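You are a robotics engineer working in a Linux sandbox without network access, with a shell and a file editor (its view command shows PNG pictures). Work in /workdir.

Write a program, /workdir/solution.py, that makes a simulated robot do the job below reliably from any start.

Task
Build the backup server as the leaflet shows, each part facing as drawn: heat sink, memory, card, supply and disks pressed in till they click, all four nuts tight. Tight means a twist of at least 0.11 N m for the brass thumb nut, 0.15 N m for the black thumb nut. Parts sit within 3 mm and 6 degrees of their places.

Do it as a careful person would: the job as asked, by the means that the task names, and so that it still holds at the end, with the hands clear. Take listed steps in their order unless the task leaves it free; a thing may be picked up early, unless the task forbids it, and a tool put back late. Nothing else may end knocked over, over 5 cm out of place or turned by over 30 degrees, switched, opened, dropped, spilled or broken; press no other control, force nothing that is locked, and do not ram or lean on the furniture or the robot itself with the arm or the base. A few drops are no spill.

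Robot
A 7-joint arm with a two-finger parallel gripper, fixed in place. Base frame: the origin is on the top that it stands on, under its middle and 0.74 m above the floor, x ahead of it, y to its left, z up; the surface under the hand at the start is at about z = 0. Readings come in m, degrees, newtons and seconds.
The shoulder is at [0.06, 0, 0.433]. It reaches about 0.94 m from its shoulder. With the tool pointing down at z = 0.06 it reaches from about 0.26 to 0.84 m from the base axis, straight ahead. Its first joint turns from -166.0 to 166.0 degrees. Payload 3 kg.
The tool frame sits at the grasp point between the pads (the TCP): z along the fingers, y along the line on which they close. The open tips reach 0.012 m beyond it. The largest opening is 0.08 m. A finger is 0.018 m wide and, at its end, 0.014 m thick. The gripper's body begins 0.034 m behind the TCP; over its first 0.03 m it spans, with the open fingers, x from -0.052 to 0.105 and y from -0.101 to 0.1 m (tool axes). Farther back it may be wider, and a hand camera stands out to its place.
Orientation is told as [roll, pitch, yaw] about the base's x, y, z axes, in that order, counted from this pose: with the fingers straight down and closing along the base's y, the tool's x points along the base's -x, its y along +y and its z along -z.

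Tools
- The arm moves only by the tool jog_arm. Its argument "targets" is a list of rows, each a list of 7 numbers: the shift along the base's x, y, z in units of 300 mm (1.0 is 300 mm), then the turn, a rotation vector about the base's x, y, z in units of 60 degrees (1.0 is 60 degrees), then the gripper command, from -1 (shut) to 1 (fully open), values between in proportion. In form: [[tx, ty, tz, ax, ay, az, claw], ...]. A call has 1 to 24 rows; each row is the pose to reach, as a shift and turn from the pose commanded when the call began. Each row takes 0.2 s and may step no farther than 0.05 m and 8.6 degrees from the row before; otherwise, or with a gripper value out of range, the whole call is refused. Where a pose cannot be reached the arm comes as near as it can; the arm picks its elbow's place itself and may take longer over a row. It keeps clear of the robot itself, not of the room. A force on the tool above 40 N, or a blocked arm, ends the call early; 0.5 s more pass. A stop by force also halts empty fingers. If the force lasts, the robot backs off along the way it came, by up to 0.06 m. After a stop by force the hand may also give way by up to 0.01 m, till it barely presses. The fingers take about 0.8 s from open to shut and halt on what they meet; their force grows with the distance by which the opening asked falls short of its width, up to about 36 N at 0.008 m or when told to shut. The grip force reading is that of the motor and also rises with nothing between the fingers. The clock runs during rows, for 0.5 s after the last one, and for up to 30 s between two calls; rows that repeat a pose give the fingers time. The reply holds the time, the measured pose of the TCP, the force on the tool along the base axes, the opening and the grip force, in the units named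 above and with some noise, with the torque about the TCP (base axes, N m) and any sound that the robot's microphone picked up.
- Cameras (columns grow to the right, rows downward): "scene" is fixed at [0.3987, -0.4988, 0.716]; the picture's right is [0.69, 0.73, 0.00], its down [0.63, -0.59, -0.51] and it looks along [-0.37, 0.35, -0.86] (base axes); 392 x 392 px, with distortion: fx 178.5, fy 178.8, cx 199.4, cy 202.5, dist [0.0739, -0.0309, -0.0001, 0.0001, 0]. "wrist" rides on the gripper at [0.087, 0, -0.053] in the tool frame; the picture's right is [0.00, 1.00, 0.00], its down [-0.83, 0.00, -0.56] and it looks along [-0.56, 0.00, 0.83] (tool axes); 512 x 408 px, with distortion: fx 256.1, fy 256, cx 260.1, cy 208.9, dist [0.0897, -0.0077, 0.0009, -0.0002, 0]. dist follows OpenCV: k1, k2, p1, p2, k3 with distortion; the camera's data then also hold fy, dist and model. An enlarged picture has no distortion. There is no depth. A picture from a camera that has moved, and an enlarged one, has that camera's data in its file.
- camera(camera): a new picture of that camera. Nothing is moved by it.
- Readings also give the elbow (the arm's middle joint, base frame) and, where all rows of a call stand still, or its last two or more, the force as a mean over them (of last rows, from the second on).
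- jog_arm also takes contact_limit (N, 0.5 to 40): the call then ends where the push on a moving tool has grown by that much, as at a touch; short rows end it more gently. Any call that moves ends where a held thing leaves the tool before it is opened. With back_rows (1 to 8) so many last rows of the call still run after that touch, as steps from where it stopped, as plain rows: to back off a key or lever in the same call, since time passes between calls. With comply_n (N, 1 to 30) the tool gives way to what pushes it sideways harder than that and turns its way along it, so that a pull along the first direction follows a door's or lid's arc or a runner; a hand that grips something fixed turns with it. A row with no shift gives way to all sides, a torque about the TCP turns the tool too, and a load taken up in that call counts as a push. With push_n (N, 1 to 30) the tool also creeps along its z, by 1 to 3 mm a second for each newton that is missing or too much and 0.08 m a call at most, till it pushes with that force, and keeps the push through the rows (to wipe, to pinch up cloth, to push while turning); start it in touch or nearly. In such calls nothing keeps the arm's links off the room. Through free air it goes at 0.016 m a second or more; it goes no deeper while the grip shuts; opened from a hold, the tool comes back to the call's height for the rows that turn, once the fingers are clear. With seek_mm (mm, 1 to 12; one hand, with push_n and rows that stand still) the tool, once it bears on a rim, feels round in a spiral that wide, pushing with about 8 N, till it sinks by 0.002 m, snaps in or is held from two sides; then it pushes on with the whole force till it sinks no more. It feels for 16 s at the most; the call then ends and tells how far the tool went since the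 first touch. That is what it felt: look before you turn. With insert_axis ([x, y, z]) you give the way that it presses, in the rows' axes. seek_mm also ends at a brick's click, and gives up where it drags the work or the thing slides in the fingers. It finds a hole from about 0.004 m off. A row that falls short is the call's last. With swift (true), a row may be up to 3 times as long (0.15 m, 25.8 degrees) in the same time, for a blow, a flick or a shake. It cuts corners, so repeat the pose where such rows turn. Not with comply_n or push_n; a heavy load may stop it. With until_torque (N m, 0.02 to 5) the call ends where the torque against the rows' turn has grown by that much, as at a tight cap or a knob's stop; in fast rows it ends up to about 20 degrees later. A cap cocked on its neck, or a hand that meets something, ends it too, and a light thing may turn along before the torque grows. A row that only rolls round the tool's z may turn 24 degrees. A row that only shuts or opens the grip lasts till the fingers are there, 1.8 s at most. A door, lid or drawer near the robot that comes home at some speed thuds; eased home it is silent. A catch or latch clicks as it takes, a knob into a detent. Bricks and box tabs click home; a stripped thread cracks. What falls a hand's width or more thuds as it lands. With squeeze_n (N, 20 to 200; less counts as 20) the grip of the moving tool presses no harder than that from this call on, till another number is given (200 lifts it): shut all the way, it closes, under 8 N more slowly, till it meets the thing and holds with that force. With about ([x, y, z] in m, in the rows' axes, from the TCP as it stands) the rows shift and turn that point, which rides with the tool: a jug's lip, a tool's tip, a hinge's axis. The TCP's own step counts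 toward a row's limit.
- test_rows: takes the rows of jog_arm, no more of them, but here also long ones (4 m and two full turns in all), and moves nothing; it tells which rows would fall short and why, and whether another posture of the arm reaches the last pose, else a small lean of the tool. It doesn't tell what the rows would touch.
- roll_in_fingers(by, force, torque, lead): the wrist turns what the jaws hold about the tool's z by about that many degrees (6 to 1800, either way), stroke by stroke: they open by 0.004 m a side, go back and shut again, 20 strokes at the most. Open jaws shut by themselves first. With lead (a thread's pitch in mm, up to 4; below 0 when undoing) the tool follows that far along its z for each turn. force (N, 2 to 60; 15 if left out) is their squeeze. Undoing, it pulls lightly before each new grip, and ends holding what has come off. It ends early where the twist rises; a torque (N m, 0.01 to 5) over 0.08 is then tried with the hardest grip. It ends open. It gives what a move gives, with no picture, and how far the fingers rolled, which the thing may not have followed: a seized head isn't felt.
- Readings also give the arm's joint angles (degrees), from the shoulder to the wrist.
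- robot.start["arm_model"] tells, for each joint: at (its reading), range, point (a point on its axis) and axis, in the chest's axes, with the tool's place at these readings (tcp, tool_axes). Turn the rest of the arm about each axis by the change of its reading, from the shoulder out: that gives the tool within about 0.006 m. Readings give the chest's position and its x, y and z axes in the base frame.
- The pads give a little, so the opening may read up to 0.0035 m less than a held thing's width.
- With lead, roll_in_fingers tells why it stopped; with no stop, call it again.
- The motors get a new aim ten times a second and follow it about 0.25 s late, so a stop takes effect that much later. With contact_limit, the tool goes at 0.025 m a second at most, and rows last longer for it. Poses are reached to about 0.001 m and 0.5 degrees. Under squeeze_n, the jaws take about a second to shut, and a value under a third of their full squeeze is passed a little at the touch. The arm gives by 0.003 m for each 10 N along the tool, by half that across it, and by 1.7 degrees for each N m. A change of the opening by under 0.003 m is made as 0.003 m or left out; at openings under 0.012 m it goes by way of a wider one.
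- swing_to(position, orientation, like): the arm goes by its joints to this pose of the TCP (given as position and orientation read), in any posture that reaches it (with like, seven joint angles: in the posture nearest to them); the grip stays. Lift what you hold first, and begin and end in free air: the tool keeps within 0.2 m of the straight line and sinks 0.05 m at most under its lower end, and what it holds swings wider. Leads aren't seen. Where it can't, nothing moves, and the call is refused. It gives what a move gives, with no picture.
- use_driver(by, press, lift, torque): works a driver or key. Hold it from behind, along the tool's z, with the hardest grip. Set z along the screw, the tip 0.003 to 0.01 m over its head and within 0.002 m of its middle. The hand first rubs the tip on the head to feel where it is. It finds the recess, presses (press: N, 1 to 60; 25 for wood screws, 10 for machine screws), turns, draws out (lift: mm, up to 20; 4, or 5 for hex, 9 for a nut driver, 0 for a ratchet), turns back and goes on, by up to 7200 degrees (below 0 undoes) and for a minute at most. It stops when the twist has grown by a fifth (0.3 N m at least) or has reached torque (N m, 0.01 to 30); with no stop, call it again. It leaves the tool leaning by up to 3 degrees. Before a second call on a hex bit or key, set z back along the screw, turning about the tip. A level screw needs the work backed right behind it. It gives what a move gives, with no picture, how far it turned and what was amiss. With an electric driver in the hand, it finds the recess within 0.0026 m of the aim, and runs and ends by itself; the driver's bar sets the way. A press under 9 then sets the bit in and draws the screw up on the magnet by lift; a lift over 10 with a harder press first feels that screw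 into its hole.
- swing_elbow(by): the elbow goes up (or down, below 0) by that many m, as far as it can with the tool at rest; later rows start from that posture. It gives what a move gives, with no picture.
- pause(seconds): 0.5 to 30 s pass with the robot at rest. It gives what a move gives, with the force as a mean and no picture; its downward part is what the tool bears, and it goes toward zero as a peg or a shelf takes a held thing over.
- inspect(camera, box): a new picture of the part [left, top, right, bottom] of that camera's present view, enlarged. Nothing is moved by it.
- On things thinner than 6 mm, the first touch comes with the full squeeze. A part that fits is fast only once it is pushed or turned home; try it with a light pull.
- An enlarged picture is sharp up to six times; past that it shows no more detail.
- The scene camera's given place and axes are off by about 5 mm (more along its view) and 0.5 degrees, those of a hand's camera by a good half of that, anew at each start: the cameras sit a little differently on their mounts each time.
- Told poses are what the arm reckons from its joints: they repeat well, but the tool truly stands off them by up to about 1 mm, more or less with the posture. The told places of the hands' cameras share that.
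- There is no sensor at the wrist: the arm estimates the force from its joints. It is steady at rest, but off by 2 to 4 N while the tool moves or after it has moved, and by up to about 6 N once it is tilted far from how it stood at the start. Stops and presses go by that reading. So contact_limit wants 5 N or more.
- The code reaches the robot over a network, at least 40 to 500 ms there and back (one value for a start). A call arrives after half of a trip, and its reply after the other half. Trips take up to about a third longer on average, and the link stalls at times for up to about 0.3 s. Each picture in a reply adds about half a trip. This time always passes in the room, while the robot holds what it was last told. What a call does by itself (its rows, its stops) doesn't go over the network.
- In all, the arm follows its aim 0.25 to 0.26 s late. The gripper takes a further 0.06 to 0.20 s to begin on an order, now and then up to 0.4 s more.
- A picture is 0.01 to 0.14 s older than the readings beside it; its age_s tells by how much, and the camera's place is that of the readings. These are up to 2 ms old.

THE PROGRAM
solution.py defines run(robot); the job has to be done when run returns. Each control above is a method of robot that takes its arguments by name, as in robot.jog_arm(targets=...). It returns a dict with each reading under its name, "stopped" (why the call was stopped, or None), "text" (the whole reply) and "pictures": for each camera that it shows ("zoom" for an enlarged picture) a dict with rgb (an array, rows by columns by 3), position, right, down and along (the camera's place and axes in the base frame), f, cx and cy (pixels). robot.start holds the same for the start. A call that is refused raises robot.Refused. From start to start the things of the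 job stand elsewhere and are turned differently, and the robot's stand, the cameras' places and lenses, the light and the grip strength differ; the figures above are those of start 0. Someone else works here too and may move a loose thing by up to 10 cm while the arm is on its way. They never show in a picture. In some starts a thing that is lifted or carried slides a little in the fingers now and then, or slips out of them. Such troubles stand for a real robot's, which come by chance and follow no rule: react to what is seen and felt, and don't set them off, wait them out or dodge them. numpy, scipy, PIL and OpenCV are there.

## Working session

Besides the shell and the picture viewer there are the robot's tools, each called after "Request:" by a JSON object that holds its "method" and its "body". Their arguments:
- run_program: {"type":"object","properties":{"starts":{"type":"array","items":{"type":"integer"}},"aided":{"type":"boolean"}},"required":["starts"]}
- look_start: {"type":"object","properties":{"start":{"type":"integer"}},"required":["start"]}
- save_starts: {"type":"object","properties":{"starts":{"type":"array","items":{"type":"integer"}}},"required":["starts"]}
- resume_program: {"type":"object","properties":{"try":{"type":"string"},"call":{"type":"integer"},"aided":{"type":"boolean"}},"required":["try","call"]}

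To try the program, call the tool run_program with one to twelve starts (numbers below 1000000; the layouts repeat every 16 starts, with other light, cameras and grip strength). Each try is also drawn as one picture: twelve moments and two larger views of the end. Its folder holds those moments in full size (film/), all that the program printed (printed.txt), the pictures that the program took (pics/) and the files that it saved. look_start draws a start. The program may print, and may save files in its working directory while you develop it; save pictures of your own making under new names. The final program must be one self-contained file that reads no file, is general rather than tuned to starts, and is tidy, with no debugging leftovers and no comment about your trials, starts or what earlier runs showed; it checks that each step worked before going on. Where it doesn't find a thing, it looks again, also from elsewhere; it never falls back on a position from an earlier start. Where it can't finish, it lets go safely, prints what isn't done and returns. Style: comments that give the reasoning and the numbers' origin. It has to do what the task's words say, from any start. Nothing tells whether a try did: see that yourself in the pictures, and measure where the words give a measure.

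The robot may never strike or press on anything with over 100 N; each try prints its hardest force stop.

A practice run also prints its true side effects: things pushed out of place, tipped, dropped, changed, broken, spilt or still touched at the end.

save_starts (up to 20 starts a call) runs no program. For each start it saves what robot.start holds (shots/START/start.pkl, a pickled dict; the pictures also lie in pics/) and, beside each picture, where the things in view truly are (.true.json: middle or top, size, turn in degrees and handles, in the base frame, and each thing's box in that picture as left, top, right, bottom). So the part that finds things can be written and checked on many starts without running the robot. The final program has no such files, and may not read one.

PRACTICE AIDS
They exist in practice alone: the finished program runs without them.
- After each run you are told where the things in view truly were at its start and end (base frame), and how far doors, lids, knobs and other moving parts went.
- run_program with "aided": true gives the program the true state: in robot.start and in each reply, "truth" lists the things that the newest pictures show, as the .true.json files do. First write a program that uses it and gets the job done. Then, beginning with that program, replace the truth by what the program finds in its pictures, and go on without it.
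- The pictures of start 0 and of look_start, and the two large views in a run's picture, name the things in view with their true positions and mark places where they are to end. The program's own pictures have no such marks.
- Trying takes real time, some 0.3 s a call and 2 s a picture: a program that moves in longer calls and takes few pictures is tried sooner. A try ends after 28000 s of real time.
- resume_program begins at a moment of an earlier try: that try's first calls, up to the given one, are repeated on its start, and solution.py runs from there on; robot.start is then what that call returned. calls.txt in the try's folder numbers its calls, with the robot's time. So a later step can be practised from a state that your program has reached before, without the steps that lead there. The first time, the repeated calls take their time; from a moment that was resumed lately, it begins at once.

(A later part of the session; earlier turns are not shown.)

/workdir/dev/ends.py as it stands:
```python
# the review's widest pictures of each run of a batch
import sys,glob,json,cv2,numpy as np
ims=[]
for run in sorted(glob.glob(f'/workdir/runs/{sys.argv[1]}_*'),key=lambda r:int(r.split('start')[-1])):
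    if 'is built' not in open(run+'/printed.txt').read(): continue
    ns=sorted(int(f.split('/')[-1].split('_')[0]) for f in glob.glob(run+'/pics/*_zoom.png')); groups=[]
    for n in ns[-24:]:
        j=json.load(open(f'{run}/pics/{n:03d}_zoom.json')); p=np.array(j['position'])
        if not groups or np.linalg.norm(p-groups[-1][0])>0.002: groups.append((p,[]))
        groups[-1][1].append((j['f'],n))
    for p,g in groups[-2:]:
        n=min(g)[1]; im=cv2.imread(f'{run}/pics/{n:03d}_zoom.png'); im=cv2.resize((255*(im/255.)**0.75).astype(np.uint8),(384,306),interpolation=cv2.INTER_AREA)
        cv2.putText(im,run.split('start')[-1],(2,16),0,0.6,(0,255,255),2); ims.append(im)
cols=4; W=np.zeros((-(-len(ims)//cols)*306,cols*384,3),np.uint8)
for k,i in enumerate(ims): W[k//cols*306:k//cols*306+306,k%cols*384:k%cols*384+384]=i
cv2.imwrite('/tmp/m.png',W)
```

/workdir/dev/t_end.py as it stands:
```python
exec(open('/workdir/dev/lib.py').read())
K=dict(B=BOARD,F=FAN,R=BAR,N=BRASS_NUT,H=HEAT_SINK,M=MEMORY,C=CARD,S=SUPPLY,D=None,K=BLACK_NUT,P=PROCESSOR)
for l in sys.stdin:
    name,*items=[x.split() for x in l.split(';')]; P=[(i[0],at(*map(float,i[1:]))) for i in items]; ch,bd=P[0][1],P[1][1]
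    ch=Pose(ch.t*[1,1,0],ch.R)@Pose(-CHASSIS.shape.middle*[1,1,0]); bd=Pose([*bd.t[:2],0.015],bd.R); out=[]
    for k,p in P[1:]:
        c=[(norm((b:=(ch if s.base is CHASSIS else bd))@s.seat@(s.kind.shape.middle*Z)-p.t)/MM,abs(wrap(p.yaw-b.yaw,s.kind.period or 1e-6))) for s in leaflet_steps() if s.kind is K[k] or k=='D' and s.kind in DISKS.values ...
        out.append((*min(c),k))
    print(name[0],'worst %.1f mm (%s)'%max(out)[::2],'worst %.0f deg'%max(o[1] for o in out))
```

```bash
cd /workdir && export OPENBLAS_NUM_THREADS=1 && cmp solution.py solution_050.txt && cmp solution.py runs/050_start145/solution.py && echo same && python3 dev/ends.py 050 && python3 dev/t_end.py <<'E'
145;X 320 -35 65 -87;B 283 46 27 -87;F 372 -44 33 -87;F 272 -49 33 -87;R 325 -111 114 -87;N 230 97 29 -127;N 329 -5 29 26;H 255 13 40 -87;M 333 65 33 -87;M 310 64 33 -87;C 276 98 41 -87;S 391 54 28 -87;D 391 -132 68 -87;D 287 -136 68 -87;D 261 -137 68 -87;D 339 -134 68 -87
147;X 299 -45 65 -91;B 267 37 26 -90;F 351 -57 33 -91;F 250 -56 33 89;R 301 -122 114 -91;N 217 91 29 -168;N 310 -16 29 -70;H 237 5 40 -90;M 318 53 33 -91;M 295 53 33 -91;C 264 89 41 -90;S 375 39 28 -91;D 287 -145 68 -91;D 261 -145 68 -91;D 365 -146 68 -90;D 313 -145 68 -91
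149;X 322 -45 65 -94;B 295 40 26 -94;F 373 -61 33 -94;F 273 -53 33 -94;R 318 -122 114 -94;N 249 96 29 -33;N 334 -17 29 13;H 263 10 40 -94;M 347 52 33 -94;M 324 54 33 -94;C 295 92 41 -94;S 403 34 28 -94;D 329 -146 68 -94;D 277 -142 68 -94;D 381 -150 68 -94;D 251 -140 68 -95
150;X 314 57 65 -93;B 286 141 26 -94;F 365 41 33 -93;F 265 48 33 -93;R 311 -19 114 87;N 326 85 29 -136;N 239 196 29 -71;H 254 111 40 -94;M 315 155 33 -94;M 338 154 33 -94;C 285 193 41 -94;S 394 137 28 -94;D 323 -44 68 -93;D 271 -41 68 -94;D 375 -47 68 -93;D 297 -42 68 -94
152;X 348 -105 65 -135;B 382 -24 27 -134;F 376 -150 33 -135;F 305 -80 33 45;R 295 -161 114 -135;N 376 -92 29 -178;N 384 49 29 40;H 338 -25 40 -134;M 413 -32 33 -135;M 429 -48 33 -135;C 415 16 41 -134;S 461 -98 28 -135;D 269 -168 68 -134;D 251 -150 68 -134;D 232 -132 68 -135;D 288 -187 68 -134
154;X 323 11 65 -85;B 283 89 27 -85;F 375 3 33 95;F 275 -5 33 -85;R 330 -65 114 -85;N 331 40 29 42;N 228 138 29 -147;H 256 55 40 -85;M 310 107 33 -85;M 333 109 33 -85;C 275 141 41 -85;S 390 102 28 -85;D 397 -83 68 -85;D 294 -92 68 -85;D 319 -90 68 -85;D 268 -94 68 -85
155;X 336 -55 65 -92;B 305 29 26 -92;F 388 -68 33 88;F 287 -65 33 88;R 336 -132 114 -92;N 348 -26 29 -113;N 257 83 29 -120;H 274 -3 40 -92;M 333 44 33 -92;M 356 43 33 -91;C 302 81 41 -92;S 413 28 28 -92;D 399 -157 68 -92;D 295 -153 68 -92;D 321 -154 68 -92;D 347 -155 68 -92
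156;X 323 51 65 -93;B 294 136 26 -93;F 375 37 33 -92;F 274 42 33 88;R 321 -24 114 -93;N 335 80 29 -105;N 246 190 29 -73;H 263 105 40 87;M 323 150 33 -93;M 346 149 33 -93;C 292 188 41 -93;S 402 133 28 -93;D 333 -49 68 -92;D 281 -46 68 -92;D 385 -52 68 -93;D 307 -48 68 -92
157;X 272 -1 65 -87;B 234 79 27 -87;F 324 -11 33 -88;F 224 -16 33 93;R 277 -78 114 -87;N 281 28 29 11;N 182 130 29 -163;H 206 45 40 -87;M 261 96 33 -88;M 284 97 33 -87;C 228 131 41 -87;S 342 87 28 -87;D 343 -98 68 -88;D 239 -103 68 -87;D 265 -102 68 -87;D 291 -100 68 -87
159;X 315 63 65 -93;B 284 147 27 -93;F 366 49 33 -92;F 265 54 33 -93;R 314 -13 114 -93;N 237 202 29 -99;N 326 92 29 63;H 253 117 40 87;M 313 162 33 -93;M 336 161 33 -93;C 283 199 41 -93;S 393 145 28 -92;D 247 -34 68 -93;D 273 -35 68 -93;D 377 -39 68 -93;D 299 -36 68 -93
E
grep -n -B2 -A7 "^FAN = \|^HEAT_SINK = " solution.py
```

```text
same
145 worst 1.4 mm (B) worst 0 deg
147 worst 2.3 mm (R) worst 1 deg
149 worst 1.6 mm (N) worst 1 deg
150 worst 1.7 mm (S) worst 1 deg
152 worst 1.4 mm (R) worst 1 deg
154 worst 1.2 mm (B) worst 0 deg
155 worst 1.8 mm (R) worst 1 deg
156 worst 1.8 mm (N) worst 1 deg
157 worst 1.3 mm (R) worst 1 deg
159 worst 1.8 mm (R) worst 1 deg
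1279-PROCESSOR = Kind("processor", "tin", Shape([block(33.8, 33.8, (0, 1.5), "green"), block(32.3, 32.3, (1.5, 6), "tin")]),
1280-                 [span(MIDDLE, 34, 34, 0, 6)], 90)
1281:HEAT_SINK = Kind("heat sink", "copper",
1282-                 Shape([block(45.8, 45.7, (0, 5.5), "copper")]
1283-                       + [block(46, about(4.04 * (i - 5.5), 1.75), (5.5, 32), "copper") for i in range(12)]),
1284-                 [span(MIDDLE, 46, 46, 0, 32)], 180)
1285-MEMORY = Kind("memory module", "green",
1286-              Shape([block(68, 1.6, (0, 30), "green"), block(69, 4, (0, 7))]
1287-                    + [block(about(16 * (i - 1.5), 12), 3.7, (11, 27.1), "black") for i in range(4)]),
1288-              [span(MIDDLE, 68, 3.7, 0, 30)], 180, 2)
--
1294-              Shape([block(109.2, 43.3, (0, 39.8), "black"), block((-49.7, 5.7), 32.2, (39.8, 39.9), "yellow")]),
1295-              [span(MIDDLE, 110, 44, 0, 40)], 360)
1296:FAN = Kind("fan", "grey", Shape([block(15.1, 50, (0, 50.1), "grey"), block(16, 51, (0, 9))],
1297-                                [ring((x, 0, 25.1), 45.8, 0) for x in (-7.5, 7.5)]),
1298-           [span(MIDDLE, 15, 50, 0, 50)], 180, 2)
1299-DISKS = {colour: Kind(colour + " disk", colour, disk_shape(colour),
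1300-                      [span(MIDDLE, 70, 12, 0, 100), (3, 33, -5, 5, 100, 120)], 360, DISK_ORDER.count(colour))
1301-         for colour in ("orange", "blue")}
1302-BAR = Kind("clamp bar", "yellow", Shape([block(16, 202.2, (0, 9.6), "yellow")],
1303-                                        [ring((0, y, 9.6), 7.7) for y in (-90, 90)]),
```

View /tmp/m.png

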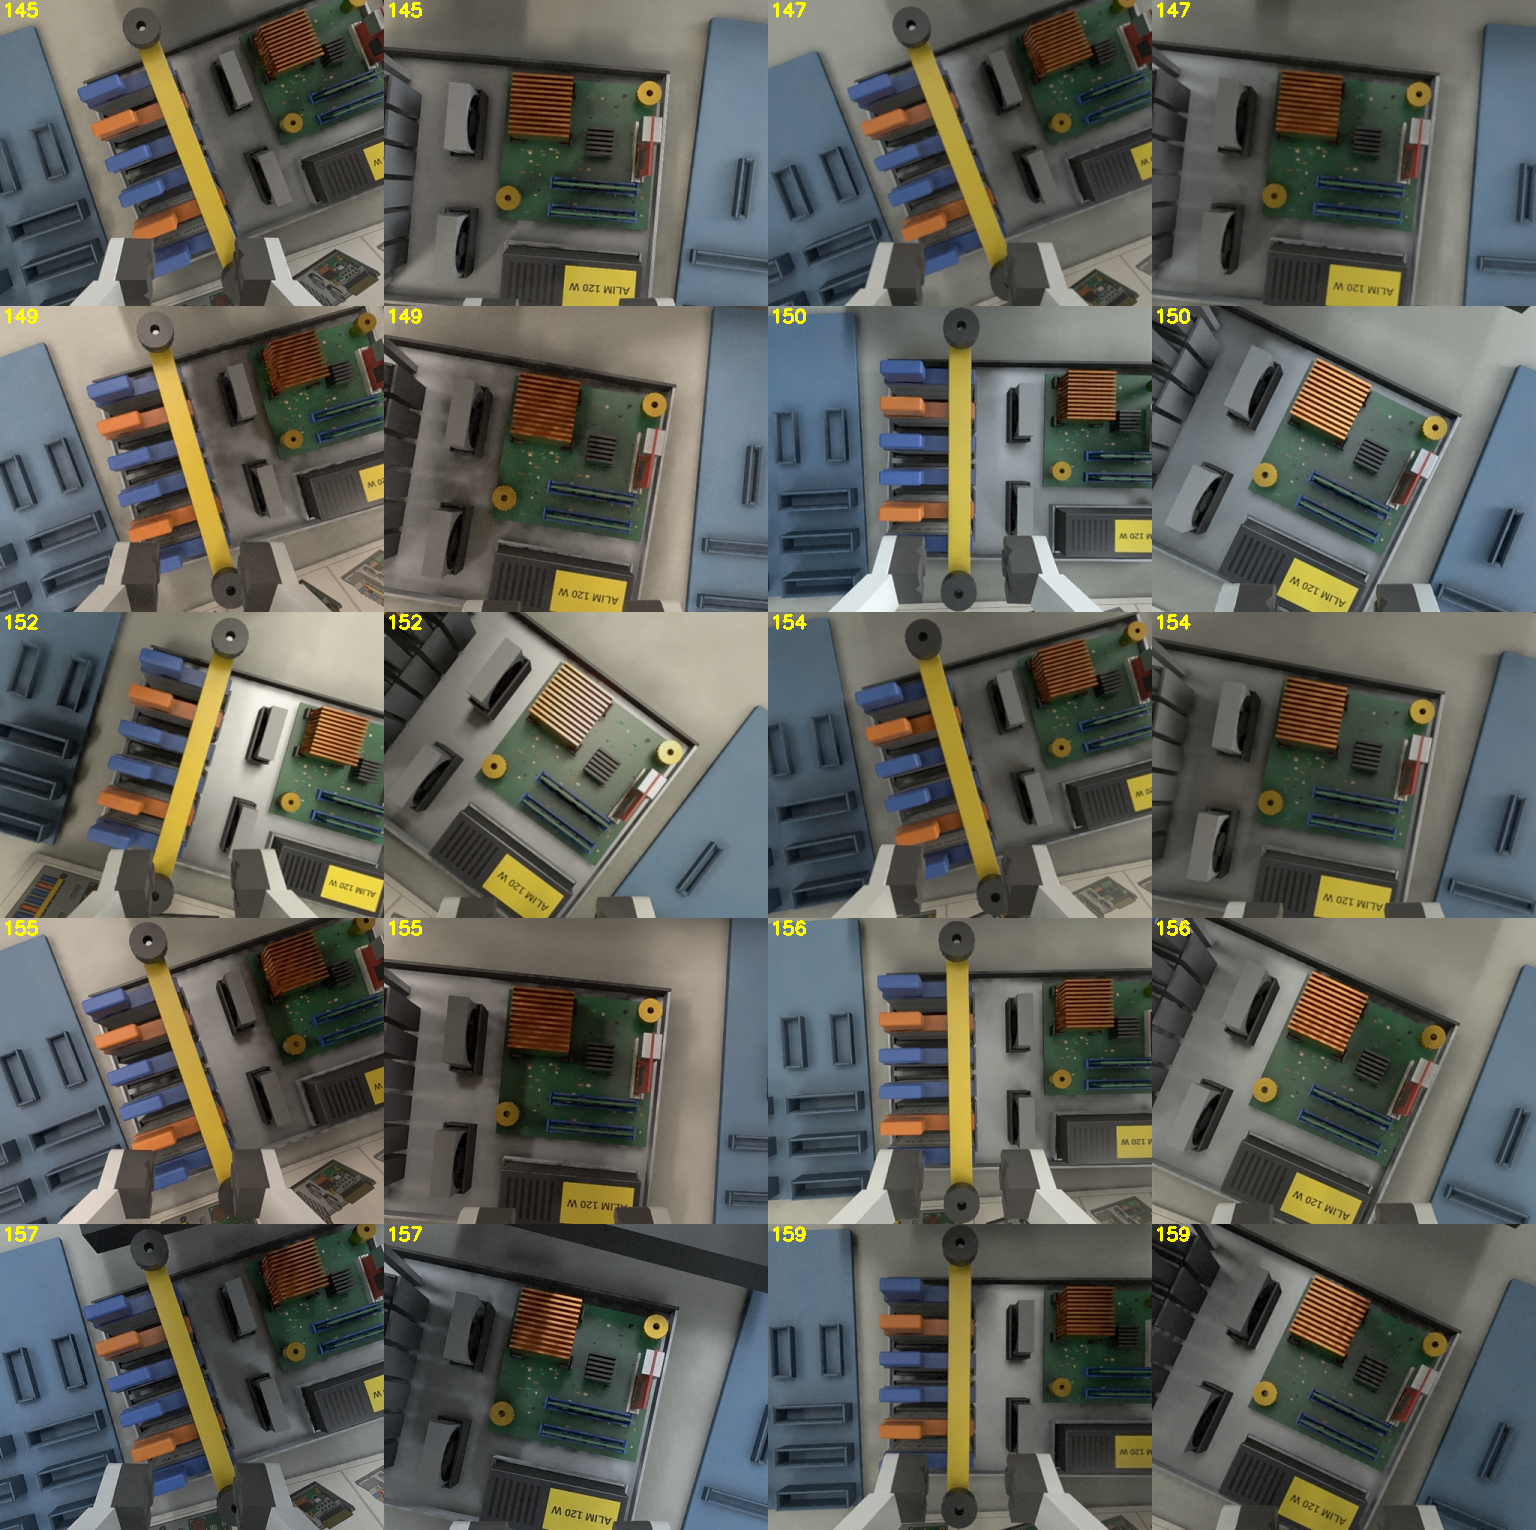

